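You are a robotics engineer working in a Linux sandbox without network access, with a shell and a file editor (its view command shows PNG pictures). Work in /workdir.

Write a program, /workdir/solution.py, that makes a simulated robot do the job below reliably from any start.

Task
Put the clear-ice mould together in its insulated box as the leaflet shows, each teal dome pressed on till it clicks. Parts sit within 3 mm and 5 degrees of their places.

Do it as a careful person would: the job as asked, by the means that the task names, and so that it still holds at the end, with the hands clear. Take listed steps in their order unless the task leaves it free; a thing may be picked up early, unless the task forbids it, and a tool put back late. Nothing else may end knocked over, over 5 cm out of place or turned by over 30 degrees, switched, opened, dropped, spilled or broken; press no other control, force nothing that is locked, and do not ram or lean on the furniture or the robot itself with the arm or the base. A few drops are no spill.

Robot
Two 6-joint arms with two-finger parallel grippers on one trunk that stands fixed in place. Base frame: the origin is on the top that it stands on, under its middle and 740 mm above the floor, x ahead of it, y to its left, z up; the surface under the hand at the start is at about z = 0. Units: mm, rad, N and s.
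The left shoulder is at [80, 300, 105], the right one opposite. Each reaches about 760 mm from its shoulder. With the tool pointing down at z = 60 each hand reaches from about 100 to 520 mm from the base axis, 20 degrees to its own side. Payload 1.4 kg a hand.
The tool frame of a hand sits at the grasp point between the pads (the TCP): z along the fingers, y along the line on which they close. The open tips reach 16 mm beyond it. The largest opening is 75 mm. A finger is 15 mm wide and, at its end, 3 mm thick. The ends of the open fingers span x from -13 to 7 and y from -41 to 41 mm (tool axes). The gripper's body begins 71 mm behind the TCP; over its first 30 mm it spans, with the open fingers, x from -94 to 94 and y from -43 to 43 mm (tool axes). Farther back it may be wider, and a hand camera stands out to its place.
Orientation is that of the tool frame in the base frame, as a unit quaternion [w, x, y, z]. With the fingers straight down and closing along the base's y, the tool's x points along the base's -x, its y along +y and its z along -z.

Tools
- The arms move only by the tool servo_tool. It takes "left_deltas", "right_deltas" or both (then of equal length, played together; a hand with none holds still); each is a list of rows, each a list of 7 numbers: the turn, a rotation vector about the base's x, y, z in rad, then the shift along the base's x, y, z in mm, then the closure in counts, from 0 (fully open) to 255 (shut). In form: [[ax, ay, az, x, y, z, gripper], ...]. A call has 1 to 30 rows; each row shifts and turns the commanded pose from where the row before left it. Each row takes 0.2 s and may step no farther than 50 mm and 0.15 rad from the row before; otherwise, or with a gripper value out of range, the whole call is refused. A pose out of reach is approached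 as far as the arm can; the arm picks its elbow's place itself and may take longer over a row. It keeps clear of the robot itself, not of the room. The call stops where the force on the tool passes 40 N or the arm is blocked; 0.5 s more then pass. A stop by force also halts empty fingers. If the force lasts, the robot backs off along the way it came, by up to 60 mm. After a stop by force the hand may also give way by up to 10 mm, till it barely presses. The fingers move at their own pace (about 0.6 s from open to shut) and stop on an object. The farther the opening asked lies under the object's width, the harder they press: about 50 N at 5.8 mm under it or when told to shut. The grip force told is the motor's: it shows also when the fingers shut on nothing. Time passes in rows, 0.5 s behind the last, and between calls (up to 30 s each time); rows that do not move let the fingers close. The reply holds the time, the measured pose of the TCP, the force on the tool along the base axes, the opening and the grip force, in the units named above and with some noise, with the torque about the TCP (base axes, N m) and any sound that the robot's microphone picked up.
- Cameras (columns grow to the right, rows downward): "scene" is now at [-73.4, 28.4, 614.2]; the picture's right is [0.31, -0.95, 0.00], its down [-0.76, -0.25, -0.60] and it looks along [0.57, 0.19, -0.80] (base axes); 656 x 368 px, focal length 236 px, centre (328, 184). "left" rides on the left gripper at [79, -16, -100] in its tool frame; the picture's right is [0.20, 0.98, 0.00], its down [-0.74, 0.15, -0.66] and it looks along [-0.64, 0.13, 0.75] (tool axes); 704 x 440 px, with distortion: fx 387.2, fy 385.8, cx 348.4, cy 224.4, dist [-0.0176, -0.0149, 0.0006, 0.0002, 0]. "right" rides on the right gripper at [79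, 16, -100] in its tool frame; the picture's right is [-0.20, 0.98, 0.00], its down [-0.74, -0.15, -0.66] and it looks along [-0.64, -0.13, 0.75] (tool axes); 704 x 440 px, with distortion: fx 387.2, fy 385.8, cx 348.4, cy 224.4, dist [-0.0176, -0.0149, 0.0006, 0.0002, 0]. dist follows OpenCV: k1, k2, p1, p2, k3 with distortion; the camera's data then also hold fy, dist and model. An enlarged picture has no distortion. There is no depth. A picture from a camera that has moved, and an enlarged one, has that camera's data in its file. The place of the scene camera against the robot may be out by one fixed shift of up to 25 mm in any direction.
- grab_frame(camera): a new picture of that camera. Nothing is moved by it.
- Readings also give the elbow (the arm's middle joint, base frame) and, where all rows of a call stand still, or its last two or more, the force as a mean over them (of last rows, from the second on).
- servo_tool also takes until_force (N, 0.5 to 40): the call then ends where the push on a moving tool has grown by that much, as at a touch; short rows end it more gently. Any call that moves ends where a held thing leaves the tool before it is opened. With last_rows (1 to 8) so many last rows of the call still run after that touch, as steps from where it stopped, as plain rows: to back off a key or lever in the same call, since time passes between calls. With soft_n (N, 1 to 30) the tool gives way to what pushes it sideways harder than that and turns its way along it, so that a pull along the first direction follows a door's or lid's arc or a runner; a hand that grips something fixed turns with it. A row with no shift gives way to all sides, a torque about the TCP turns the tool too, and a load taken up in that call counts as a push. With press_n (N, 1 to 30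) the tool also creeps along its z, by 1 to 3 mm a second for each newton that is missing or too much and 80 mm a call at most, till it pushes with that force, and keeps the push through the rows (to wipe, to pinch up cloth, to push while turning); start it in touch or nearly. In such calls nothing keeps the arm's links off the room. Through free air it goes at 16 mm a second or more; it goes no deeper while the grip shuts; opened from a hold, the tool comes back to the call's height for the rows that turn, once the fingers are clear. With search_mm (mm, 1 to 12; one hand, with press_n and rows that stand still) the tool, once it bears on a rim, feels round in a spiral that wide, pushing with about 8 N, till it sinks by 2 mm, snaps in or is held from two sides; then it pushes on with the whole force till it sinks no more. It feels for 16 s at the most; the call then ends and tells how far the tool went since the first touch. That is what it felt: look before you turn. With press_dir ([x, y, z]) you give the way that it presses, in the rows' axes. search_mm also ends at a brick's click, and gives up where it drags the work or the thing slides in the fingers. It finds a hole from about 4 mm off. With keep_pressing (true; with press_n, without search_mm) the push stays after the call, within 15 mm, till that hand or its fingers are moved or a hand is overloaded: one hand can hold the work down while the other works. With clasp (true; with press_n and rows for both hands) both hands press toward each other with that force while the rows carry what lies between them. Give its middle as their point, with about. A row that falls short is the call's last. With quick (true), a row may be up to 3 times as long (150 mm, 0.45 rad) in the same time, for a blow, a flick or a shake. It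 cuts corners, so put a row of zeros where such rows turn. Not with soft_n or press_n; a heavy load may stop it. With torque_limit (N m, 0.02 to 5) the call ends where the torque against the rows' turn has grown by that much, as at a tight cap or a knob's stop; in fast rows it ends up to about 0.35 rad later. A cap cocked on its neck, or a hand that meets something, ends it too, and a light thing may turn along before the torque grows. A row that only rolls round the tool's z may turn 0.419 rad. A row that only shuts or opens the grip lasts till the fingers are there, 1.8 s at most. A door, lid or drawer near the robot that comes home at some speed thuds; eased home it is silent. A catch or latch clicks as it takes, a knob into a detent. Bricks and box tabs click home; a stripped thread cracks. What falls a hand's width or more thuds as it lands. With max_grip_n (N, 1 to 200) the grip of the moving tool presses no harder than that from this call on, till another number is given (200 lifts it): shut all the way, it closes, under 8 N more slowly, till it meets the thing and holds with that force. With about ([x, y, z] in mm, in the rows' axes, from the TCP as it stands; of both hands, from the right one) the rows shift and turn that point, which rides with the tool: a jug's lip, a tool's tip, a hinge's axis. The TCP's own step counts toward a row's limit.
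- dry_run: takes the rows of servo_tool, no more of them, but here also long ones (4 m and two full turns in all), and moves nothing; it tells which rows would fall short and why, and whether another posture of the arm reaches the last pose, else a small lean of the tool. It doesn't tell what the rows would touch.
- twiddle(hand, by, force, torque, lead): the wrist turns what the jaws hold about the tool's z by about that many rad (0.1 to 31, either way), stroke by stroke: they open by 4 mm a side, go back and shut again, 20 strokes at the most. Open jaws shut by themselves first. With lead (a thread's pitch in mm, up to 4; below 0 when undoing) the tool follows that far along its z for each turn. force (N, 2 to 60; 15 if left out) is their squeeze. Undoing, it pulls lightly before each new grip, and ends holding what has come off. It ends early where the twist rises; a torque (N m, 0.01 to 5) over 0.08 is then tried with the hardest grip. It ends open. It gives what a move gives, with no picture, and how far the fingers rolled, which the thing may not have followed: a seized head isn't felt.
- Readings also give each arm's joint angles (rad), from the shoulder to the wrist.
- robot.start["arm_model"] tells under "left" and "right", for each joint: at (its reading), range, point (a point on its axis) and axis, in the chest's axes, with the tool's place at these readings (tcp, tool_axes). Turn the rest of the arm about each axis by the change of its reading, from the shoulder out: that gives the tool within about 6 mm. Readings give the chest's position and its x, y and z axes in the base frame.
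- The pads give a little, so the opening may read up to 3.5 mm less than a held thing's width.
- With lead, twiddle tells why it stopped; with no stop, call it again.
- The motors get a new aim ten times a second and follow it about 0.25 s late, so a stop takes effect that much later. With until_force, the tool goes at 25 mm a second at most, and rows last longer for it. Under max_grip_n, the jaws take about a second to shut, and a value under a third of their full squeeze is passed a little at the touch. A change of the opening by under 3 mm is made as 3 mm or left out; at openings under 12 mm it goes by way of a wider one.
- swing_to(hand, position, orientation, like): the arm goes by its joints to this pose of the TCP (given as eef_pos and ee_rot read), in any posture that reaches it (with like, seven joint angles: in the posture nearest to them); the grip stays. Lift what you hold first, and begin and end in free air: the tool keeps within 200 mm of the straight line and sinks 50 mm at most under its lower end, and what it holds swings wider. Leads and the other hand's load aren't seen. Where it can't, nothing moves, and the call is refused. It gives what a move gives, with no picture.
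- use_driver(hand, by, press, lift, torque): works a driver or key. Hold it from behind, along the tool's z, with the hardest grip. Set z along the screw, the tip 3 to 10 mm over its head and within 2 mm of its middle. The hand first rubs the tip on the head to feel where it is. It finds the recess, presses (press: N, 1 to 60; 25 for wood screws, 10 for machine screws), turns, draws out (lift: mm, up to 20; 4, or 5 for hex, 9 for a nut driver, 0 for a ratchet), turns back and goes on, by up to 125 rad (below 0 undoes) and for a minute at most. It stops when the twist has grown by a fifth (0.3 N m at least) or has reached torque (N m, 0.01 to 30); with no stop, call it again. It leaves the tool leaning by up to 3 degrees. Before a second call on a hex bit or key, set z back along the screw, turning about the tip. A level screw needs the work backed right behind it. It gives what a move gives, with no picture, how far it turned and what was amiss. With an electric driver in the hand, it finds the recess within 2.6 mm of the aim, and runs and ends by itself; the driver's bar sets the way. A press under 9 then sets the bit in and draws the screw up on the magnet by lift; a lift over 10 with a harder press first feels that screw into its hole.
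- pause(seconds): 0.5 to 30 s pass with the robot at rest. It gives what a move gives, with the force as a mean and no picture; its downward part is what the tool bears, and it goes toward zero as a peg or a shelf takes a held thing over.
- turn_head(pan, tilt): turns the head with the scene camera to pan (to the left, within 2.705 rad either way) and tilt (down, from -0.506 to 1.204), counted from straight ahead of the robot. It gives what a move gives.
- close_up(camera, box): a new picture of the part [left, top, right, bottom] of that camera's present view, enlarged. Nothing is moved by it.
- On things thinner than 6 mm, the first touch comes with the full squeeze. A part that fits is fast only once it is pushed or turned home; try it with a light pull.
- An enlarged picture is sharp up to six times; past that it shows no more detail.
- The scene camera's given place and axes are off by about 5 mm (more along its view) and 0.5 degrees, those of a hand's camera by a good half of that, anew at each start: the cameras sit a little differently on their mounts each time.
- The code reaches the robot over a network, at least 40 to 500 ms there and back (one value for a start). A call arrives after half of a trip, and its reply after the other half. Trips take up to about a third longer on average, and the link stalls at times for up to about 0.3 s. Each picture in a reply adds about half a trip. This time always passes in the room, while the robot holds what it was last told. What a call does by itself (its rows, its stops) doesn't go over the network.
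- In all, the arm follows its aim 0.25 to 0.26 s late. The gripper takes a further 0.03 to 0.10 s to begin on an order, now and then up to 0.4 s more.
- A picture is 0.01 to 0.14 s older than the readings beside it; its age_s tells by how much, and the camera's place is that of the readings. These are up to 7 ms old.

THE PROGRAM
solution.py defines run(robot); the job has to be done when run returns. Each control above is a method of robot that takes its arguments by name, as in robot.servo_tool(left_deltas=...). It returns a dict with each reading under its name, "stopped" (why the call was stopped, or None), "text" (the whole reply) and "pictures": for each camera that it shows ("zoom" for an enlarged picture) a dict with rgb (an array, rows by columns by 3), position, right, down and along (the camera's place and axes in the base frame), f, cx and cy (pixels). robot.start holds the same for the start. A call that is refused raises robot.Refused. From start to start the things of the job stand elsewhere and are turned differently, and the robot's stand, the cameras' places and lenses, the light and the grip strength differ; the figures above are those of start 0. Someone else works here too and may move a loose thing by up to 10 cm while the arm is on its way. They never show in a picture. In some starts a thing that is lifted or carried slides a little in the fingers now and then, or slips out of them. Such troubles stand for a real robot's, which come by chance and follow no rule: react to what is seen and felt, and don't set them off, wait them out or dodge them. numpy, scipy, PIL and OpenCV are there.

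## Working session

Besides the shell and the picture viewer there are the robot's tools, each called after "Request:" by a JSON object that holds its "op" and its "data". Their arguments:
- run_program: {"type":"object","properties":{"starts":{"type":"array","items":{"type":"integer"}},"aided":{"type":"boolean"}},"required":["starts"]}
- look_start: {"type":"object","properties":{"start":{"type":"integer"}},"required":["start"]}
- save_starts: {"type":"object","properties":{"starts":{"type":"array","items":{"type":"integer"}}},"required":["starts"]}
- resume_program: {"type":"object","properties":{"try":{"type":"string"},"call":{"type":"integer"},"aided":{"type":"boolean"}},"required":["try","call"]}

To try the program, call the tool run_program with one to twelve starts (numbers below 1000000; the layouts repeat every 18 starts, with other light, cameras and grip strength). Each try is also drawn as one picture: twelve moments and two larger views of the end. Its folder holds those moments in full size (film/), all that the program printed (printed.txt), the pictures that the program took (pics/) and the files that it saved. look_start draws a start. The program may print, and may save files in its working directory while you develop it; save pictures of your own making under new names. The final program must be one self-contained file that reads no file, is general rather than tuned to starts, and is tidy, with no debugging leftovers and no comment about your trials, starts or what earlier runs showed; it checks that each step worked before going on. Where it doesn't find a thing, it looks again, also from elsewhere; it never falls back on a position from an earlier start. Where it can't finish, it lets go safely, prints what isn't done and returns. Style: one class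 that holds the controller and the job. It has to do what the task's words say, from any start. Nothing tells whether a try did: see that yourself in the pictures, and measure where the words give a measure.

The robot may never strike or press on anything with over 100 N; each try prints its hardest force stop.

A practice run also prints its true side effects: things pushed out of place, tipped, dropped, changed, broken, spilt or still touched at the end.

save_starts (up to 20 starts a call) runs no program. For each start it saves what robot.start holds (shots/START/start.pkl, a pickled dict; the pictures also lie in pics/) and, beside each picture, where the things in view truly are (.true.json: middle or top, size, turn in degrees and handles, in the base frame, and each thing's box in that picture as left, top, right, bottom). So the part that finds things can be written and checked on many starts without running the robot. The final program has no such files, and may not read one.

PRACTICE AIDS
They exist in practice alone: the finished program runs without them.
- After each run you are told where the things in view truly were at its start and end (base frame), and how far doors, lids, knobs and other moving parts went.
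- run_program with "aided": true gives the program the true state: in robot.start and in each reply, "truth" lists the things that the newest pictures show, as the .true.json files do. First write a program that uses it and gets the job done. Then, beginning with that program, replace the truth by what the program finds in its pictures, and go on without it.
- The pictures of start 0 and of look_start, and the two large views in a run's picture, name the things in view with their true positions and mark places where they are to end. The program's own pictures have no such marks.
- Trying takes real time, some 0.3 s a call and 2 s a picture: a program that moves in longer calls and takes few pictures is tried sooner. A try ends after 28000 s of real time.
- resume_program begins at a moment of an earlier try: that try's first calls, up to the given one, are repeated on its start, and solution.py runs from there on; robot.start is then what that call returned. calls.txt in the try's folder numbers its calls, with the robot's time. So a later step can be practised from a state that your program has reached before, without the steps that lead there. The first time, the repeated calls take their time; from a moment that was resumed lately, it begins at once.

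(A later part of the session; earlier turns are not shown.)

```bash
cd /workdir; cut -c1-190 runs/008_start9/log.txt | head -128
```

```text
[0 0]   o001 left fingers held OK share 0.69 hits 77 u2 1.7 d [ 0.2 -0.   0. ] [-0.2 -1.6 -1.7] 
[1 1]   o002 right fingers held OK share 0.92 hits 104 u2 3.0 d [ 0.1 -0.1 -0. ] [-0.7 -2.4 -1.8] 
[3 5]     move l 13 z 195.2 e [-2.   0.2 -1.1] eq [  2  -3   6  -2   5 -14] b [-2  3 -6  2 -5 14] F [ 1 -1  1] gap 75.0 
[4 9]     move r 13 z 194.6 e [-0.6 -1.1 -1.7] eq [ 1  1  6 -7 -7  2] b [-1 -1 -6  7  7 -2] F [1 0 2] gap 75.0 
[6 9]   o003 scene box  OK share 0.85 hits 268 u2 1.1 d [-0.2 -0.1 -0. ] [-13.6   9.5   3.4] (395.2 159.0 0.0|-0.0 -0.0 90.0)
[7 15]     move r 22 z 214.4 e [-4.7  0.2  4.7] eq [  4  -4 -14  16  14  -3] b [ -5   3   7 -10  -7   1] F [-1 -2 -2] gap 75.0 
[8 15]   o004 right fingers held OK share 0.93 hits 105 u2 0.2 d [ 0. -0. -0.] [-0. -0. -0.] 
[8 15]   o004 right box  OK share 0.88 hits 241 u2 1.4 d [-0.5 -0.8 -1.1] [ -5.7 -19.7   3.4] (401.2 155.9 -0.0|-0.0 -0.0 90.0)
[9 17]     move r 4 z 206.0 e [ 3.5 -1.6 -3.4] eq [ -8  -2  18 -15  -2   1] b [  3   5 -10   5  -2   0] F [0 1 1] gap 75.0 
[10 17]   o005 right fingers held OK share 0.89 hits 101 u2 0.1 d [-0. -0. -0.] [-0. -0. -0.] 
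[10 17]   o005 right box  OK share 0.88 hits 205 u2 0.6 d [-0.  -0.  -0.1] [ 0.1 -0.8 -0.2] (401.5 155.9 -0.0|-0.0 -0.0 90.0)
[11 23]     move r 22 z 197.3 e [ 0.4 -2.   1.1] eq [ 3  6 -8  0 -8 -2] b [ 0 -1 -2  5  5  2] F [ 1 -1  1] gap 75.0 
[12 28]     move l 21 z 209.9 e [-0.  -2.   0.5] eq [ 0  2 -3  0 -8 11] b [-2  1 -4  2  3  3] F [0 1 2] gap 75.0 
[13 28]   o006 left fingers held OK share 0.85 hits 94 u2 0.2 d [ 0. -0.  0.] [-0.  -0.  -0.1] 
[13 28]   o006 left box  OK share 0.84 hits 193 u2 1.5 d [-2.3  0.3 -0.8] [ -9.8 -16.7   9.1] (404.2 153.2 -0.0|-0.0 -0.0 89.9)
[14 32]     move l 11 z 210.3 e [ 1.  -1.   0.9] eq [-1  4 -6  0  0 -4] b [-1 -3  3  2  3  7] F [ 0  1 -1] gap 75.0 
[15 32]   o007 left fingers held OK share 0.93 hits 102 u2 0.1 d [ 0. -0. -0.] [-0. -0. -0.] 
[15 32]   o007 left box  OK share 0.77 hits 259 u2 1.5 d [-0.1  1.1  0.1] [-4.9 -0.1  1.6] (403.5 152.8 -0.0|-0.0 -0.0 89.9)
[16 36]     move l 16 z 191.6 e [-1.6 -2.9 -1.5] eq [-1 -6  9  6  3  5] b [ 1  3 -6 -3  1  1] F [1 1 2] gap 75.0 
[18 36]   o008 scene short baffle  OK share 0.92 hits 118 u2 0.4 d [-0.   0.   2.3] [ 7.8  2.1 -0.1] (317.8 353.9 6.0|0.0 0.0 20.3)
[19 36]   o009 scene short baffle  OK share 0.98 hits 112 u2 9.2 d [-0.  -0.   2.3] [45.1 -0.3  0. ] (436.4 398.6 6.0|-0.0 0.0 20.4)
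[21 36]   o010 scene long baffle  OK share 0.97 hits 227 u2 0.0 d [ 0.  0. -0.] [ 0.3 -0.   0. ] (361.6 409.4 6.0|0.0 0.0 20.4)
[22 36]   o011 scene long baffle  FAIL share 0.35 hits 80 u2 10.2 d [-0.   0.  -1.3] [-0.6  7.8  0. ] 
[23 36]   o012 scene long baffle  OK share 0.97 hits 227 u2 0.0 d [0. 0. 0.] [ 0.1 -0.1 -0. ] (349.0 443.3 6.0|0.0 0.0 20.4)
[25 36]   o013 scene deck  OK share 0.97 hits 464 u2 0.6 d [-0.1  0.   0.1] [-1.1 -0.5 -0.1] (237.4 150.9 0.0|-0.1 -0.0 90.1)
[27 36]   o014 scene cup  OK share 0.84 hits 193 u2 4.1 d [0.2 0.1 0.1] [ 2.6  0.  -1.6] (344.1 -139.0 -0.2|0.0 0.1 0.0)
[28 36]   o015 scene cup  OK share 0.84 hits 190 u2 1.7 d [0.  0.1 0.1] [ 4.3  0.8 -0.6] (405.7 -45.4 -0.2|-0.0 0.1 -0.0)
[29 36]   o016 scene cup  OK share 0.87 hits 198 u2 1.8 d [0. 0. 0.] [ 0.5 -0.7 -0.7] (276.2 -31.8 -0.2|0.0 0.1 0.0)
[31 36]   o017 scene dome  OK share 0.90 hits 110 u2 0.8 d [-0.1 -0.   0.1] [ 3.9 -3.1  0.3] (237.2 -237.9 0.0|-0.0 -0.0 0.0)
[32 36]   o018 scene dome  OK share 0.89 hits 110 u2 0.6 d [-0. -0.  0.] [ 3.5 -2.5  0.2] (537.2 -153.5 0.0|-0.0 -0.0 0.0)
[33 36]   o019 scene dome  OK share 0.81 hits 96 u2 0.6 d [-0.  -0.1 -0. ] [ 2.2  3.4 -0.3] (131.1 197.2 -0.1|-0.0 -0.0 0.0)
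[35 36]   o020 scene vent  OK share 0.96 hits 75 u2 0.1 d [0. 0. 0.] [2.3 0.3 0. ] (224.0 -147.6 0.0|0.0 0.0 0.0)
[36 36]   o021 scene vent  OK share 0.95 hits 71 u2 0.0 d [-0. -0. -0.] [-0.8 -1.2  0. ] (128.2 -224.1 -0.0|-0.0 -0.0 0.0)
[37 36]   o022 scene vent  OK share 0.65 hits 43 u2 0.1 d [-0. -0.  0.] [-0.5 -1.  -0.1] (23.5 -82.9 -0.0|-0.0 -0.0 0.0)
[37 36] SURVEY None
[37 36] PLAN long baffle left tilt 15 grip 0 cost 0.9 (361.2 409.6 6.0|0.0 0.0 20.2) -> (427.3 151.1 15.3|-0.0 0.0 90.0)
[38 43]     move l 10 z 130.1 e [ 4.2 -0.8  1.8] eq [-1  2 -8 -7 -9  2] b [ 2  1  2  4  1 -1] F [-2 -1 -1] gap 26.0 
[39 43]   o023 left long baffle  OK share 0.93 hits 125 u2 0.6 d [0.3 0.3 0.2] [-0.7  1.8 -2. ] (360.8 410.0 5.9|0.0 0.0 20.4)
[40 45]     move l 4 z 87.1 e [-1.9  0.1  0.4] eq [ 2  0 -3 10  0 -2] b [ 2  1  5 -6  1 -1] F [0 0 1] gap 26.0 
[41 45]   o024 left long baffle  OK share 0.90 hits 157 u2 0.7 d [ 0.3 -0.1 -0.1] [-0.8  0.2 -0.1] (360.0 409.4 5.9|0.1 0.0 20.3)
[42 47]     move l 3 z 58.9 e [-1.1  1.   0.3] eq [ 5 -3  2  1 -3 -4] b [-4  4  3 -7  3 -1] F [1 0 0] gap 26.0 
[43 48]     move l 1 z 58.6 e [1.1 0.6 0.2] eq [-1 -1  2 -7  3 -1] b [-3  5 -2 -7  0  1] F [-2  0  0] gap 26.0 
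[44 48]     move l 1 z 59.4 e [ 1.7 -0.3  1. ] eq [-2  0 -3 -2 -1 -1] b [-3  5  2 -5  1  2] F [-3  0 -1] gap 26.0 
[45 50]     move l 1 z 59.1 e [-0.3  0.7  0.5] eq [ 4  0 -3  3 -4  0] b [-7  5  7 -8  1  2] F [0 0 1] gap 26.0 
[46 52]     move l 6 z 58.9 e [-0.5  0.3 -0.2] eq [1 0 0 1 2 1] b [-7  5  7 -8  1  2] F [0 1 4] gap 3.1 
[47 53]     move l 4 z 72.3 e [-0.3 -0.5 -4.7] eq [-1 13  2 -2  0  0] b [-7  5  7 -8  1  2] F [-1  0 -2] gap 3.1 
[48 55]     move l 4 z 122.4 e [ 2.  -0.6 -6.7] eq [-3 28 -7  3  0  5] b [ -7 -24  14 -11   1   2] F [-1  0 -1] gap 3.1 
[48 55] PICK True
[49 61]     move l 29 z 162.0 e [-3.9 -3.1  9.2] eq [-11 -26   2   3   1  -1] b [  5   1  12 -14   0   3] F [-1  1 -1] gap 3.1 
[50 61]   o025 scene box  OK share 0.85 hits 195 u2 1.3 d [ 0.  0. -0.] [-0.   0.1  0.3] (396.1 151.1 0.4|0.0 0.1 89.9)
[50 61]   o025 scene long baffle held OK share 0.89 hits 295 u2 0.6 d [ 0.5 -0.2 -0.1] [0.1 1.8 1.8] (425.3 150.9 111.2|6.6 -0.5 -90.6)
[51 61]   o026 left box  OK share 0.85 hits 203 u2 2.1 d [-0.1  0.4  0. ] [-0.5 -1.2 -0.5] (396.1 151.1 0.4|0.0 0.0 89.9)
[51 61]   o026 left long baffle held OK share 0.98 hits 98 u2 3.8 d [-0.2 -0.   0. ] [ 0.1 -0.5  0.5] (424.0 150.5 112.2|6.5 -0.6 -90.8)
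[52 63]     move l 3 z 128.9 e [ 0.8  1.8 -3.1] eq [  6  -4  18 -17  -3   4] b [-2  5 -6  4  0 -1] F [0 0 0] gap 3.1 
[53 64]     move l 1 z 134.4 e [-1.1 -1.   1.9] eq [-3  1 -9 11  0  1] b [ 2  4  4 -7  0 -1] F [-2  2 -2] gap 3.1 
[54 65]     move l 1 z 131.9 e [ 0.2 -0.2 -0.3] eq [-1  3 -3  1  2  3] b [ 2  4  6 -9 -2 -1] F [-1  1  1] gap 3.1 
[55 66]     move l 1 z 132.0 e [ 1.7  1.9 -0.3] eq [ 6  3 -3 -1  1  4] b [-4  0 11 -7 -2 -1] F [1 0 1] gap 3.1 
[56 67]     move l 1 z 131.4 e [-0.2 -1.4 -0.9] eq [-5  3  0  0  3 -4] b [ 0 -4 11 -7 -2  3] F [2 0 1] gap 3.1 
[57 67]   o027 scene box  OK share 0.86 hits 216 u2 0.5 d [-0.  0. -0.] [-0.   0.2  0.2] (396.1 151.1 0.4|0.0 0.1 89.9)
[57 67]   o027 scene long baffle held OK share 0.89 hits 304 u2 0.8 d [ 0.2 -0.   0. ] [ 0.2  0.8 -0.2] (428.0 150.9 79.3|5.1 0.1 -90.2)
[58 67]   o028 left box  OK share 0.81 hits 174 u2 0.6 d [-0.   0.1 -0.1] [-0.2  0.1  0. ] (396.1 151.1 0.4|0.0 0.1 89.9)
[58 67]   o028 left long baffle held OK share 0.96 hits 96 u2 0.5 d [-0.1  0.   0. ] [-0. -0.  0.] (428.1 150.9 79.2|5.1 0.2 -90.1)
[59 68]     move l 1 z 128.7 e [-3.   2.9 -4. ] eq [4 3 8 8 0 1] b [ -3  -9   3 -16  -3   3] F [ 1 -1  0] gap 3.1 
[60 70]     move l 1 z 134.4 e [ 3.3 -1.5  2.1] eq [  0   3 -11  -6  -1   1] b [ -3 -13  14 -10  -3   3] F [ 0  0 -1] gap 3.1 
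[61 70]     move l 1 z 127.0 e [-2.8  0.  -5.5] eq [-1  3 15 -3 -5  1] b [ -3 -18  -2  -7  -3   3] F [ 2 -1  0] gap 3.1 
[62 71]     move l 1 z 133.3 e [ 1.4 -0.3  0.9] eq [ 1  2 -6 -1  0  1] b [ -3 -20   4  -6  -2   3] F [ 0  0 -2] gap 3.1 
[63 72]     move l 1 z 130.0 e [-2.5  0.6 -2.6] eq [-2 -1 10  1  3  1] b [ -3 -19  -6  -6  -5   3] F [ 1 -1  0] gap 3.1 
[64 72]   o029 left box  OK share 0.73 hits 147 u2 1.0 d [-0.1  0.   0. ] [ 0.2 -0.2  0.7] (396.1 151.1 0.4|-0.0 0.1 89.9)
[64 72]   o029 left long baffle held OK share 0.96 hits 96 u2 0.2 d [-0.  0.  0.] [ 0. -0.  0.] (424.3 152.2 77.2|4.4 0.3 -90.1)
[65 74]     move l 1 z 134.3 e [ 0.  -0.6  1.8] eq [ 0  0 -7  5 -2  2] b [ -3 -20   1  -6  -3   3] F [ 0  1 -2] gap 3.1 
[66 75]     move l 1 z 132.1 e [ 0.7 -0.1 -0.2] eq [ 1  0  1 -4 -1  2] b [ -3 -20   0  -2  -3   3] F [1 0 0] gap 3.1 
[67 76]     move l 1 z 133.1 e [-1.2  0.3  0.6] eq [ 1  0 -3  7 -3  2] b [ -3 -20   3  -9  -3   3] F [ 1  0 -2] gap 3.1 
[68 76]     move l 1 z 131.2 e [ 0.   0.8 -0.9] eq [  2  -7  15 -13   1   2] b [ -3 -20 -12   4  -3   3] F [ 3 -1  1] gap 3.1 
[69 78]     move l 1 z 135.3 e [-1.2 -1.1  2.9] eq [-4 -6 -3  4  1  2] b [  1 -12  -9   0  -3   3] F [-1  0 -2] gap 3.1 
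[70 78]   o030 left box  OK share 0.77 hits 167 u2 0.4 d [ 0.  0. -0.] [-0.4  0.1 -0.2] (396.1 151.1 0.4|-0.0 0.1 89.9)
[70 78]   o030 left long baffle held OK share 0.97 hits 97 u2 0.1 d [-0.  0.  0.] [ 0. -0. -0.] (426.7 150.8 83.5|5.3 -0.1 -90.1)
[71 79]     move l 1 z 135.1 e [0.6 2.1 2.8] eq [ 5 -6 -2  2  2 -1] b [-4 -5 -7 -3 -3  3] F [1 0 1] gap 3.1 
[72 80]     move l 1 z 133.0 e [0.4 0.5 0.7] eq [ 0 -5  6 -6  3 -1] b [ -4   2 -13   4  -3   3] F [ 0  0 -2] gap 3.1 
[73 81]     move l 1 z 135.0 e [-0.3  0.3  2.5] eq [ 1 -6 -2  3 -1 -1] b [ -4   9 -11   1  -3   3] F [-2  2 -2] gap 3.1 
[74 82]     move l 1 z 133.2 e [ 0.4 -0.8  0.5] eq [ 0  0 -2 -1 -4 -1] b [-4  9 -7  2 -3  3] F [0 0 1] gap 3.1 
[75 83]     move l 1 z 132.0 e [ 1.2  0.1 -0.5] eq [ 0  3 -2 -2  3 -1] b [-4  9 -3  2 -6  3] F [0 0 2] gap 3.1 
[76 83]   o031 left box  OK share 0.79 hits 171 u2 1.6 d [ 0.1 -0.   0.1] [ 0.6  0.1 -0.8] (396.1 151.1 0.4|-0.0 0.1 89.9)
[76 83]   o031 left long baffle held OK share 0.95 hits 96 u2 0.1 d [-0.  0.  0.] [ 0. -0. -0.] (428.2 150.1 80.7|5.2 -0.1 -90.2)
[77 84]     move l 1 z 130.6 e [-0.1  0.1 -1.4] eq [ 0  1  4 -3  0 -1] b [-4  9 -7  2 -6  3] F [0 0 1] gap 3.1 
[78 85]     move l 1 z 132.3 e [-0.8  0.5 -0.4] eq [ 0  1  0  4  0 -1] b [-4  8 -7 -2 -6  3] F [-2  0 -2] gap 3.1 
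[79 86]     move l 1 z 134.0 e [ 1.3 -0.4  1.6] eq [ 0  1 -7  1  0 -1] b [-4  8 -7 -4 -6  3] F [-1  0 -2] gap 3.1 
[80 87]     move l 1 z 132.2 e [ 1.8 -0.5 -0. ] eq [ 0  2 -2 -5  0 -1] b [-4  4 -5 -4 -6  3] F [ 2 -1  1] gap 3.1 
[81 88]     move l 1 z 131.5 e [ 0.4  0.2 -0.8] eq [ 1  1  2 -3  1 -1] b [-4  4 -7 -1 -6  3] F [ 2 -1  1] gap 3.1 
[82 90]     move l 5 z 115.9 e [-0.5 -1.2  2.2] eq [-2 -5 -2  1 -2  0] b [-4  4 -7 -1 -6  3] F [0 1 0] gap 3.1 
[83 91]     move l 5 z 99.4 e [ 0.2 -0.8  1.5] eq [ 0 -7  5 -7 -3  1] b [-4  4 -7 -1 -6  3] F [ 0 -1  0] gap 3.1 
[84 93]     move l 5 z 81.7 e [ 0.1 -1.4 -0.7] eq [-2  3 -2 -1 -1  1] b [-4  4 -7 -1 -6  3] F [0 1 0] gap 3.1 
[85 95]     move l 4 z 68.9 e [ 0.  -1.3  2.4] eq [-3 -7  1 -2 -1  2] b [-4  4 -7 -1 -6  3] F [0 0 3] gap 3.1 
[85 95] LOWER True
[85 95] PUT True
[86 96]     move l 3 z 68.0 e [ 0.4 -1.1 -0.9] eq [ 0  3  0 -3 -6 -1] b [-4  4 -7 -1 -6  3] F [0 0 1] gap 14.1 
[87 98]     move l 4 z 93.2 e [ 1.7 -1.7  1.7] eq [ 0  2 -9  0 -7 -2] b [-4  4 -7 -1 -6  3] F [-1  0 -1] gap 14.1 
[88 99]     move l 3 z 142.0 e [ 1.  -0.7  3.6] eq [ 1 -5 -6 -1 -3 -3] b [-4  9 -1  0 -2  3] F [-2  1 -2] gap 14.1 
[88 99] LET_GO None
[89 99]   o032 left box  OK share 0.81 hits 155 u2 1.0 d [-0.2 -0.   0.1] [-0.  -0.9  0.4] (396.1 151.1 0.4|-0.0 0.1 89.9)
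[89 99]   o032 left long baffle  OK share 0.96 hits 130 u2 0.8 d [ 0.1  0.  -0.1] [1.3 0.6 1.3] (427.6 150.1 16.6|0.1 -0.0 -90.2)
[90 99]   o033 scene box  OK share 0.77 hits 229 u2 0.4 d [0. 0. 0.] [-0.   0.1  0.1] (396.0 151.5 0.4|-0.0 0.1 89.9)
[90 99]   o033 scene long baffle  OK share 0.99 hits 331 u2 1.9 d [ 0.3 -0.2 -0.1] [0.  0.2 0.2] (427.8 150.1 16.9|0.3 -0.3 -90.2)
[90 99] SEATED True
[90 99] PLAN long baffle left tilt 15 grip 0 cost 0.9 (348.5 443.7 5.9|0.0 0.1 20.2) -> (365.0 151.5 15.4|-0.0 0.1 89.9)
[91 105]     move l 23 z 126.0 e [ 1.   0.1 -2.2] eq [-1 12 -6  3  1  4] b [-2 -3  4 -3 -4 -2] F [-2 -1  0] gap 26.0 
[92 105]   o034 left long baffle  OK share 0.91 hits 128 u2 0.2 d [ 0.1  0.  -0.1] [-1.1  0.8 -0.3] (347.8 443.9 5.9|0.0 0.1 20.1)
[93 107]     move l 4 z 85.4 e [-0.4 -0.5 -1.2] eq [-1  5 -2  4  0 -2] b [-2 -9  6 -7 -4  0] F [2 2 0] gap 26.0 
[94 107]   o035 left long baffle  OK share 0.80 hits 140 u2 0.6 d [ 0.2 -0.1  0. ] [ 0.2 -0.1  0.3] (347.9 443.7 6.0|0.1 0.0 20.1)
[95 108]     move l 3 z 61.2 e [ 1.2 -1.3  2.1] eq [-4 -8  2 -3 -2  0] b [ 2 -1  4 -4 -2  0] F [0 0 1] gap 26.0 
[96 110]     move l 1 z 58.8 e [-0.5  0.3  0.2] eq [ 0 -1  0  1  3  0] b [ 2  0  4 -5 -2  0] F [-2  0 -1] gap 26.0 
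[97 111]     move l 6 z 59.0 e [ 0.3 -0.4  0.2] eq [-1  0  0  0 -1  0] b [ 2  0  4 -5 -2  0] F [-2  0  1] gap 3.1 
[98 113]     move l 4 z 71.2 e [-1.2 -0.5 -5.9] eq [ 0 13  7 -5  1 -1] b [ 2  0  4 -5 -2  0] F [ 0  0 -1] gap 3.1 
[99 115]     move l 4 z 124.1 e [ 0.2  0.  -4.6] eq [-1 12  3 -3  2  0] b [  3 -12   0  -3  -2   0] F [-1  0 -1] gap 3.1 
[99 115] PICK True
[100 120]     move l 25 z 156.5 e [-0.6 -0.1  3.7] eq [ 0 -9 -3  2 -2  0] b [ 4 -1  3 -5  0  0] F [-2  0 -2] gap 3.1 
[101 120]   o036 scene box  OK share 0.73 hits 133 u2 0.7 d [0. 0. 0.] [-0.   0.1  0.2] (395.9 151.4 0.4|-0.0 0.1 89.9)
[101 120]   o036 scene long baffle held OK share 0.94 hits 303 u2 0.5 d [ 0.3 -0.4 -0. ] [-0.1  0.5  1.2] (364.6 154.7 105.2|5.8 -0.6 -90.1)
[102 120]   o037 left box  OK share 0.90 hits 196 u2 0.8 d [-0.  -0.1  0.1] [ 0.5 -0.  -0.2] (395.9 151.4 0.4|-0.0 0.1 89.9)
[102 120]   o037 left long baffle  OK share 0.99 hits 198 u2 1.8 d [0.  0.2 0.1] [ 0.3  0.1 -0. ] (427.7 150.1 16.9|0.3 -0.2 -90.2)
[102 120]   o037 left long baffle held OK share 1.00 hits 101 u2 2.4 d [-0.2 -0.1 -0.1] [ 0.  -0.3  0.4] (364.3 154.6 105.4|5.7 -0.7 -90.2)
[103 122]     move l 2 z 129.3 e [-0.4  0.9 -2.8] eq [  0  -2  13 -10   3   2] b [  3   1 -10   5  -3  -2] F [-1  1  0] gap 3.1 
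[104 123]     move l 1 z 135.1 e [ 1.4 -0.6  2.8] eq [  0  10 -23  16   1   2] b [  3  -9  12 -11  -3  -2] F [-2  1 -3] gap 3.1 
[105 124]     move l 1 z 125.9 e [-0.5  0.4 -5.9] eq [  0   7  13 -10   1   6] b [  3 -18  -1  -1  -3  -2] F [1 0 0] gap 3.1 
[106 125]     move l 1 z 134.1 e [1.  0.1 2.2] eq [  1   2 -11   8   1  -3] b [  3 -20  10  -9  -3   1] F [ 0  0 -2] gap 3.1 
[107 126]     move l 1 z 130.3 e [-0.6  0.5 -1.6] eq [ 0 -1  6 -3  1  0] b [  3 -19   4  -6  -3   1] F [ 2 -1  0] gap 3.1 
[108 126]   o038 scene box  OK share 0.75 hits 130 u2 0.4 d [ 0.  0. -0.] [-0.   0.1  0.1] (395.9 151.4 0.4|-0.0 0.1 89.9)
[108 126]   o038 scene long baffle held OK share 0.91 hits 288 u2 2.3 d [ 0.2  0.1 -0.1] [ 0.3  0.5 -0.3] (364.3 152.0 78.5|5.0 0.2 -90.2)
[109 126]   o039 left box  OK share 0.87 hits 104 u2 1.4 d [-0. -0.  0.] [0.1 0.3 0.4] (395.9 151.4 0.4|-0.0 0.1 89.9)
```

```bash
cd /workdir; ls; wc -l src/*.py
```

```text
dev
pics
runs
shots
solution.py
src
start0
  170 src/a_kin.py
  192 src/b_shapes.py
  198 src/c_vision.py
   65 src/d_parts.py
  539 src/e_job.py
 1164 total
```

```bash
cd /workdir; cat src/a_kin.py src/b_shapes.py
```

```text
"""Puts the clear-ice mould together: long baffles, short baffles, deck, cups, domes and vents.

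Every part is found in the pictures, and its edges are fitted to a model of its shape. One Kalman filter holds
the places of the parts together with the errors of the arms and the cameras. Units: mm, rad and N.
"""
from itertools import permutations
from types import SimpleNamespace as Record

import cv2
import numpy as np
from scipy.spatial import ConvexHull
from scipy.spatial.transform import Rotation

X, Y, Z = np.eye(3)


# ---------------------------------------------------------------- poses

def rot(vector):
    vector = np.asarray(vector, float)
    angle, K = norm(vector)[..., None, None] / np.pi, np.cross(np.eye(3), vector[..., None, :])
    return np.eye(3) + np.sinc(angle) * K + np.sinc(angle / 2) ** 2 / 2 * K @ K


def spin(axis, angle):
    return rot(np.multiply.outer(angle, axis))


def rotvec(T):
    return Rotation.from_matrix(T[:3, :3]).as_rotvec()


def pose(R=np.eye(3), p=(0, 0, 0)):
    T = np.zeros(np.broadcast_shapes(np.shape(R)[:-2], np.shape(p)[:-1]) + (4, 4))
    T[..., :3, :3], T[..., :3, 3], T[..., 3, 3] = R, p, 1
    return T


def shift(p):
    return pose(p=p)


def twist(x):
    return pose(rot(x[:3]), x[3:])


def inv(T):
    return np.linalg.inv(T)


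def apply(T, points):
    return np.asarray(points, float) @ np.swapaxes(T[..., :3, :3], -1, -2) + (T[..., None, :3, 3] if T.ndim > 2 else T[:3, 3])


def adjoint(T):
    R = T[:3, :3]
    return np.block([[R, np.zeros((3, 3))], [np.cross(T[:3, 3], R.T).T, R]])


def norm(v):
    return np.linalg.norm(v, axis=-1)


def unit(v):
    return np.asarray(v, float) / np.maximum(norm(v), 1e-9)[..., None]


def ortho(M):
    u, _, vt = np.linalg.svd(M)
    return u @ vt


def smooth(s):
    s = np.clip(s, 0, 1)
    return s * s * (3 - 2 * s)


def heading(T):
    return np.arctan2(T[1, 0], T[0, 0])


def lean(T):
    return np.arccos(np.clip(T[2, 2], -1, 1))


# ---------------------------------------------------------------- the arms

DOWN = np.diag([-1., 1, -1])
SIDE = {'left': 1, 'right': -1}
JOINT_ZERO = np.array([0, 0, 1, 1, 1, 0]) * np.pi / 2
JOINT_SIGN = {'left': np.array([-1, 1, 1, 1, 1, 1]), 'right': np.array([1, 1, 1, 1, -1, -1])}
JOINT_AXES = np.array([Z, Y, Y, Y, X, Z])
LINKS = np.array([[20, 0, 105], [0, 0, 264], [245, 0, 60], [0, 0, -74], [0, 0, 0], [-44, 0, -166.3]])
PAD = np.array([0, 0, 11.])                                     # where the pads take hold, in the tool's frame
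STIFFNESS = np.array([80e3, 80e3, 80e3, 10e3, 10e3, 10e3])      # N mm / rad
FRICTION = np.array([.007, .010, .016, .015, .012, .010])       # rad that a joint trails its command


def camera_mount(hand):
    k = SIDE[hand]
    return pose(ortho([[.2026 * k, -.7384, -.6432], [.9793, .153 * k, .1328 * k], [0, -.6568, .7541]]), (78.7, -16.3 * k, -100))


def shoulder(hand):
    return np.array([60., 300 * SIDE[hand], 0])


def forward(hand, q):
    """The tool's pose, and a point on each joint's axis and that axis, for one posture or many."""
    R, p, points, axes = np.eye(3), shoulder(hand) + np.zeros(q.shape[:-1] + (1,)), [], []
    for j in range(6):
        R = R @ spin(JOINT_AXES[j], q[..., j])
        points.append(p)
        axes.append(R @ JOINT_AXES[j])
        p = p + R @ LINKS[j]
    return pose(R @ DOWN, p), np.stack(points, -2), np.stack(axes, -2)


def inverse(hand, T):
    """The joint angles for one tool pose or many; nan where it is out of reach."""
    R = T[..., :3, :3] @ DOWN
    wrist = T[..., :3, 3] - R @ LINKS[5] - shoulder(hand)
    pan = np.arctan2(wrist[..., 1], wrist[..., 0])
    M = spin(Z, -pan) @ R
    pitch = np.arctan2(M[..., 0, 2], M[..., 2, 2])
    out = norm(wrist[..., :2]) - LINKS[3, 2] * np.sin(pitch) - LINKS[0, 0]
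    up = wrist[..., 2] - LINKS[3, 2] * np.cos(pitch) - LINKS[0, 2]
    upper, fore = norm(LINKS[1:3])
    with np.errstate(invalid='ignore'):
        bend = np.arccos((out ** 2 + up ** 2 - upper ** 2 - fore ** 2) / (2 * upper * fore))
    lift = np.arctan2(out, up) - np.arctan2(fore * np.sin(bend), upper + fore * np.cos(bend))
    elbow = bend - np.arctan2(LINKS[2, 0], LINKS[2, 2])
    return np.stack([pan, lift, elbow, pitch - lift - elbow, -np.arcsin(np.clip(M[..., 1, 2], -1, 1)),
                     np.arctan2(M[..., 1, 0], M[..., 1, 1])], -1)


def tool_turn(azimuth, tilt):
    """Fingers down, then tilted to point toward the azimuth; they close along a level line."""
    return spin(Z, azimuth) @ spin(Y, -np.asarray(tilt)) @ DOWN


def gravity_load(T, points, axes):
    """The torque of the arm's weight on each joint, in N m."""
    centres = np.concatenate([(points[..., 1:3, :] + points[..., 2:4, :]) / 2, points[..., 4:5, :], apply(T, [(0, 0, -110)])], -2)
    weights = np.triu(np.ones((6, 4)), -1) * [12, 10, 5, 9] / 1000
    levers = weights @ centres - weights.sum(1)[:, None] * points
    return (np.cross(levers, -Z) * axes).sum(-1)


def yielding(hand, q, force):
    """How far the joints' command has to lie beyond the posture for the pads to push with this force."""
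    T, points, axes = forward(hand, q)
    return np.cross(axes, apply(T, [PAD]) - points) @ force / STIFFNESS


def hand_spheres(hand, gap):
    """The gripper as spheres: centre in the tool's frame, radius, and the clearance that it would like."""
    edges = [(5.7, 0, 16), (5.7, 2.6, 16), (-5.5, 0, 15.6), (-5.5, 2.6, 15.6), (5.8, 5, 2), (-18, 0, 1.4), (-18, 4, 1.4),
             (5.9, 0, -11.6), (5.9, 7.5, -11.6), (-30, 8, -16), (6.2, 12, -24), (6, 0, -30), (6, 18, -38), (-47, 0, -39), (-47, 20, -39)]
    fingers = [(x, k * (gap / 2 + y), z, .5, 2.5) for x, y, z in edges for k in (-1, 1)]
    roots = [(x, k * (gap / 2 + 18), -63, 17, 8) for x in (-6, -36, -66) for k in (-1, 1)]
    body = [(x, y, -96, 30, 12) for x in (-15, -70) for y in (-20, 20)] + [(-44, 0, -130, 42, 12), (-44, 0, -170, 46, 12)]
    camera = [(x, y * SIDE[hand], z, 10, 12) for x, z in ((90, -94), (101, -106), (68, -112), (38, -100)) for y in (-33, -16, 1)]
    return np.array(fingers + roots + body + camera)


def link_spheres(points):
    """The centres of spheres of 42 mm along the upper arm (the first four), the forearm and the wrist."""
    return np.stack([points[..., j, :] * (1 - t) + points[..., j + 1, :] * t for j in (1, 2) for t in (.25, .5, .75, 1)]
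                    + [points[..., 4, :]], -2)


# ---------------------------------------------------------------- shapes
# An edge is a point, its tangent and the normals of the two faces that meet there. A solid is a set of half-spaces.
# The tone tells whether a shape is stronger (1) or weaker (-1) in its colour than what lies behind it, or either (0).

def line(a, b, n1, n2, step=3.):
    d = np.subtract(b, a, dtype=float)
    n = max(1, int(norm(d) / step + .537))
    edges = np.tile([a, unit(d), unit(n1), unit(n2)], (n, 1, 1))
    edges[:, 0] += np.outer((np.arange(n) + .5) / n, d)
    return edges


def circle(n):
    return spin(Z, (np.arange(n) + .3) * 2 * np.pi / n) @ X


def ring(centre, r, n1, n2):
    out = circle(int(24 + r // 10 * 16))
    return np.stack([centre + r * out, np.cross(Z, out), unit(n1[0] * out + n1[1] * Z), unit(n2[0] * out + n2[1] * Z)], 1)


def prism(profile, axes, low, high, step=3.):
    """The edges of a counter-clockwise profile in the first two axes, drawn out along the third."""
    basis = np.eye(3)[list(axes)]
    d = np.roll(profile, -1, 0) - profile
    normals, p, w = np.c_[d[:, 1], -d[:, 0]] @ basis[:2], profile @ basis[:2], basis[2]
    edges = []
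    for i in range(len(p)):
        edges += [line(p[i] + h * w, p[(i + 1) % len(p)] + h * w, normals[i], n, step) for h, n in ((low, -w), (high, w))]
        if d[i - 1, 0] * d[i, 1] > d[i - 1, 1] * d[i, 0]:
            edges.append(line(p[i] + low * w, p[i] + high * w, normals[i - 1], normals[i], step))
    return np.concatenate(edges)


def hull(points):
    planes = ConvexHull(points).equations
    return planes[np.unique(planes.round(4), axis=0, return_index=True)[1]]


def corners(xs, ys, zs):
    return np.array([(x, y, z) for x in xs for y in ys for z in zs], float)


def block(xs, ys, zs):
    return hull(corners(xs, ys, zs))


def drum(*profile):
    return hull(np.concatenate([(r - .15) * circle(20) + z * Z for r, z in profile]))


def shape(colour, tone, edges, solids, lathe=np.zeros((0, 4))):
    tones = np.concatenate([np.full(len(e), t) for e, t in zip(edges, np.broadcast_to(tone, len(edges)))])
    return Record(colour=colour, tones=tones, edges=np.concatenate(edges), solids=solids, lathe=lathe)


def turned_shape(colour, profile, solids):
    """A body of revolution, from its (radius, height) profile, which runs up the outside."""
    p = np.array(profile, float)
    d = np.diff(p, axis=0)
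    normals = unit(np.c_[d[:, 1], -d[:, 0]])
    rings = [ring(p[i, 1] * Z, p[i, 0], normals[i - 1], normals[i])
             for i in range(1, len(d)) if d[i - 1, 0] * d[i, 1] > d[i - 1, 1] * d[i, 0]]
    lathe = [(*(p[i] + t * d[i]), *normals[i]) for i in range(len(d)) if normals[i, 0] > .1
             for t in np.arange(.8, norm(d[i]), 1.5) / norm(d[i])]
    return shape(colour, 1, rings, solids, np.array(lathe))


def box_shape(length=135.54, width=67.57, height=77.1, bevel=4.4, wall=17.74, rib=3.27, depth=7.73, top=70.6):
    rim, solids, guides = [], [], []
    for u, v, a, b in ((X, Y, length, width), (-X, Y, length, width), (Y, X, width, length), (-Y, X, width, length)):
        for inset, z, n in ((0, height - bevel, u), (bevel, height, Z)):
            rim.append(line(u * (a - inset) - v * (b - inset) + z * Z, u * (a - inset) + v * (b - inset) + z * Z, n, u + Z, 4))
        section = ((a, 0, 0), (a, 0, height - bevel), (a - bevel, bevel, height), (a - wall + bevel, bevel, height),
                   (a - wall + .8, 0, height - bevel), (a - wall + .8, 0, 0))
        solids.append(hull([u * p + k * v * (b - q) + z * Z for k in (-1, 1) for p, q, z in section]))
    for i, j, _ in corners((-1, 1), (-1, 1), (0,)):
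        rim.append(line((i * length, j * width, 8), (i * length, j * width, height - bevel - 2), i * X, j * Y, 4))
    section = np.array([(2.5, 15), (2.5 + rib, 15), (2.5 + rib, top), (1.44 + rib, top), (2.5, top - 3.9)])
    for end, row, k in corners((-1, 1), (-31, 31), (-1, 1)):
        ends = sorted((end * (length - wall - depth), end * (length - wall)))
        profile = (section * (k, 1) + (row, 0))[::int(k)]
        edges = prism(profile, (1, 2, 0), *ends, 2)
        guides.append(edges[edges[:, 0, 2] > 23])
        solids.append(hull([(x, *p) for p in profile for x in ends]))
    return shape('light', [-1] * len(rim) + [1] * len(guides), rim + guides, solids)


def baffle_shape(colour, tone, length, pitch, slotted_top, gap=2.55, bevel=1.4, mouth=1.5, depth=28.8):
    slot = [(gap + mouth, 56), (gap, 56 - mouth), (gap, 56 - depth)]
    slot += [(-x, z) for x, z in slot[::-1]]
    end = [(length - bevel, 0), (length, bevel), (length, 56 - bevel), (length - bevel, 56)]
    profile = np.array(end + [(c + x, z) for c in (pitch, -pitch) for x, z in slot] + [(-x, z) for x, z in end[::-1]])
    spans = ((-length, -pitch - gap), (gap - pitch, pitch - gap), (pitch + gap, length))
    solids = [block((a + .2, b - .2), (-2, 2), (1, 55)) for a, b in spans]
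    solids.append(block((-length, length), (-2, 2), (1, 56 - depth) if slotted_top else (depth, 55)))
    if not slotted_top:
        profile = (profile * (1, -1) + (0, 56))[::-1]
    return shape(colour, tone, [prism(profile, (0, 2, 1), -2, 2, 2.5)], solids)


def deck_shape(length=117., width=48.85, pitch=78.08, r=27.6, tab=15.5, inner=41.42, outer=45.57, top=26.):
    plate = prism(np.array([(-length, -width), (length, -width), (length, width), (-length, width)]), (0, 1, 2), 0, 6)
    holes = [ring(k * pitch * X + 6 * Z, r, (0, 1), (-1, 0)) for k in (-1, 0, 1)]
    sides = ((inner, outer), (-outer, -inner))
    tabs = [prism(np.array([(-tab, a), (tab, a), (tab, b), (-tab, b)]), (0, 1, 2), 6, top, 2) for a, b in sides]
    return shape('light', 0, [e[e[:, 0, 2] > 5.9] for e in (plate, *holes)] + [e[e[:, 0, 2] > 7] for e in tabs],
                 [block((-tab, tab), side, (6, top)) for side in sides])


def cup_shape():
    bowl = [(15.6, 0), (21.45, 4), (26, 10), (30, 18.8), (30, 28)]
    return turned_shape('blue', [(0, 0), *bowl, (25.66, 28), (25.66, 32), (24.1, 32), (23, 24)], [drum(*bowl), drum((25.66, 28), (25.66, 32))])


def dome_shape():
    cap = [(29.9, 0), (29.9, 11), (27.7, 16), (23.9, 21), (18.3, 26), (9, 29.5)]
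    return turned_shape('teal', [(0, 0), *cap, (9, 36), (5.15, 36), (4.8, 33)], [drum(*cap), drum((9, 29.5), (9, 36))])


def vent_shape():
    stem = [(2.8, 0), (3.1, 2), (3.1, 10.9)]
    return turned_shape('yellow', [(0, 0), *stem, (9, 10.9), (9, 25), (7.54, 25), (7.54, 16)], [drum((9, 10.9), (9, 25))])


FINGER_INNER = np.array([[4.93, 0, 15.69], [-5.49, 0, 15.6], [-18.05, 0, 1.42], [-46.85, 0, -39.28]])
FINGER_OUTER = np.array([[5.72, 2.59, 16.03], [5.85, 7.45, -11.62], [6.17, 12.2, -23.67], [6., 24.77, -53.23]])


def finger(gap, k, points):
    return (points + gap / 2 * Y) * (1, k, 1)


def finger_shape(gap):
    edges = []
    for k in (-1, 1):
        inner, outer = finger(gap, k, FINGER_INNER), finger(gap, k, FINGER_OUTER)
        edges += [line(.88 * a + .12 * b, .12 * a + .88 * b, -k * Y, np.cross(Y, b - a), norm(b - a) / 13) for a, b in zip(inner, inner[1:])]
        edges += [line(.85 * a + .15 * b, .15 * a + .85 * b, X, (-.6, k, 0), norm(b - a) / 14) for a, b in zip(outer, outer[1:])]
    return shape('light', -1, edges, [])


def gripper_solids(gap):
    """What hides things of the gripper, a little on the large side, in the tool's frame."""
    tip = np.r_[FINGER_INNER[:3], FINGER_OUTER[:2], [[5.8, 0, -11.6], [-6, 3, 16], [-25, 6, -8]]]
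    root = np.r_[FINGER_INNER[2:], FINGER_OUTER[1:], [[6, 0, -11.6], [6, 0, -64], [8, 34, -64], [-50, 20, -42], [-80, 0, -64], [-80, 30, -64]]]
    grow = corners((-.8, .8), (-.5, .8), (-.8, .8))
    solids = [hull(finger(gap, k, (points[:, None] + grow).reshape(-1, 3))) for k in (-1, 1) for points in (tip, root)]
    return solids + [block((-90, 10), (-48, 48), (-105, -60))]


def moved(T, solids):
    back = inv(T)
    return [planes @ back for planes in solids]


def hidden(points, eye, solids):
    out = np.zeros(len(points), bool)
    for planes in solids:
        a, b = points @ planes[:, :3].T + planes[:, 3], planes[:, :3] @ eye + planes[:, 3]
        with np.errstate(all='ignore'):
            t = a / (a - b)
        enter, leave = np.where((a > 0) & (b <= 0), t, 0).max(1), np.where((a <= 0) & (b > 0), t, 1).min(1)
        out |= (enter < leave) & ~((a > 0) & (b > 0)).any(1)
    return out


def outline(form, eye):
    """The silhouette of a shape, and the creases round its bright top faces, as seen from the eye."""
    P, D, N1, N2 = form.edges.transpose(1, 0, 2)
    view = unit(eye - P)
    f1, f2 = (N1 * view).sum(1), (N2 * view).sum(1)
    crease = (f1 > 0) & (f2 > 0)
    first = np.where(crease, N1[:, 2] > N2[:, 2], f1 > 0)[:, None]
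    face, other = np.where(first, N1, N2), np.where(first, N2, N1)
    inward = np.cross(face, D)
    inward *= -np.sign((inward * other).sum(1))[:, None]
    top = face[:, 2] > .6
    seen = np.where(crease, (form.tones >= 0) & top & (face[:, 2] - other[:, 2] > .6) & ((face * view).sum(1) > .08),
                    np.maximum(f1, f2) > .03)
    tone = np.where(crease | top & (form.tones == 0), 1, form.tones)

    r, z, nr, nz = np.tile(form.lathe, (2, 1)).T
    cosine = (nr * r - nz * (eye[2] - z)) / (nr * norm(eye[:2]) + 1e-9)
    a = np.arctan2(eye[1], eye[0]) + np.repeat([1, -1], len(form.lathe)) * np.arccos(np.clip(cosine, -1, 1))
    Q, N = np.c_[r * np.cos(a), r * np.sin(a), z], np.c_[nr * np.cos(a), nr * np.sin(a), nz]
    seen = np.r_[seen, np.abs(cosine) < .98]
    seen[seen] = ~hidden(np.r_[P + .3 * (N1 + N2), Q + .6 * N][seen], eye, form.solids)
    return Record(points=np.r_[P, Q], along=np.r_[D, unit(np.cross(N, eye - Q))], inward=np.r_[inward, -N], seen=seen,
                  crease=np.r_[crease, np.zeros(len(Q), bool)], tone=np.r_[tone, np.ones(len(Q))])
```

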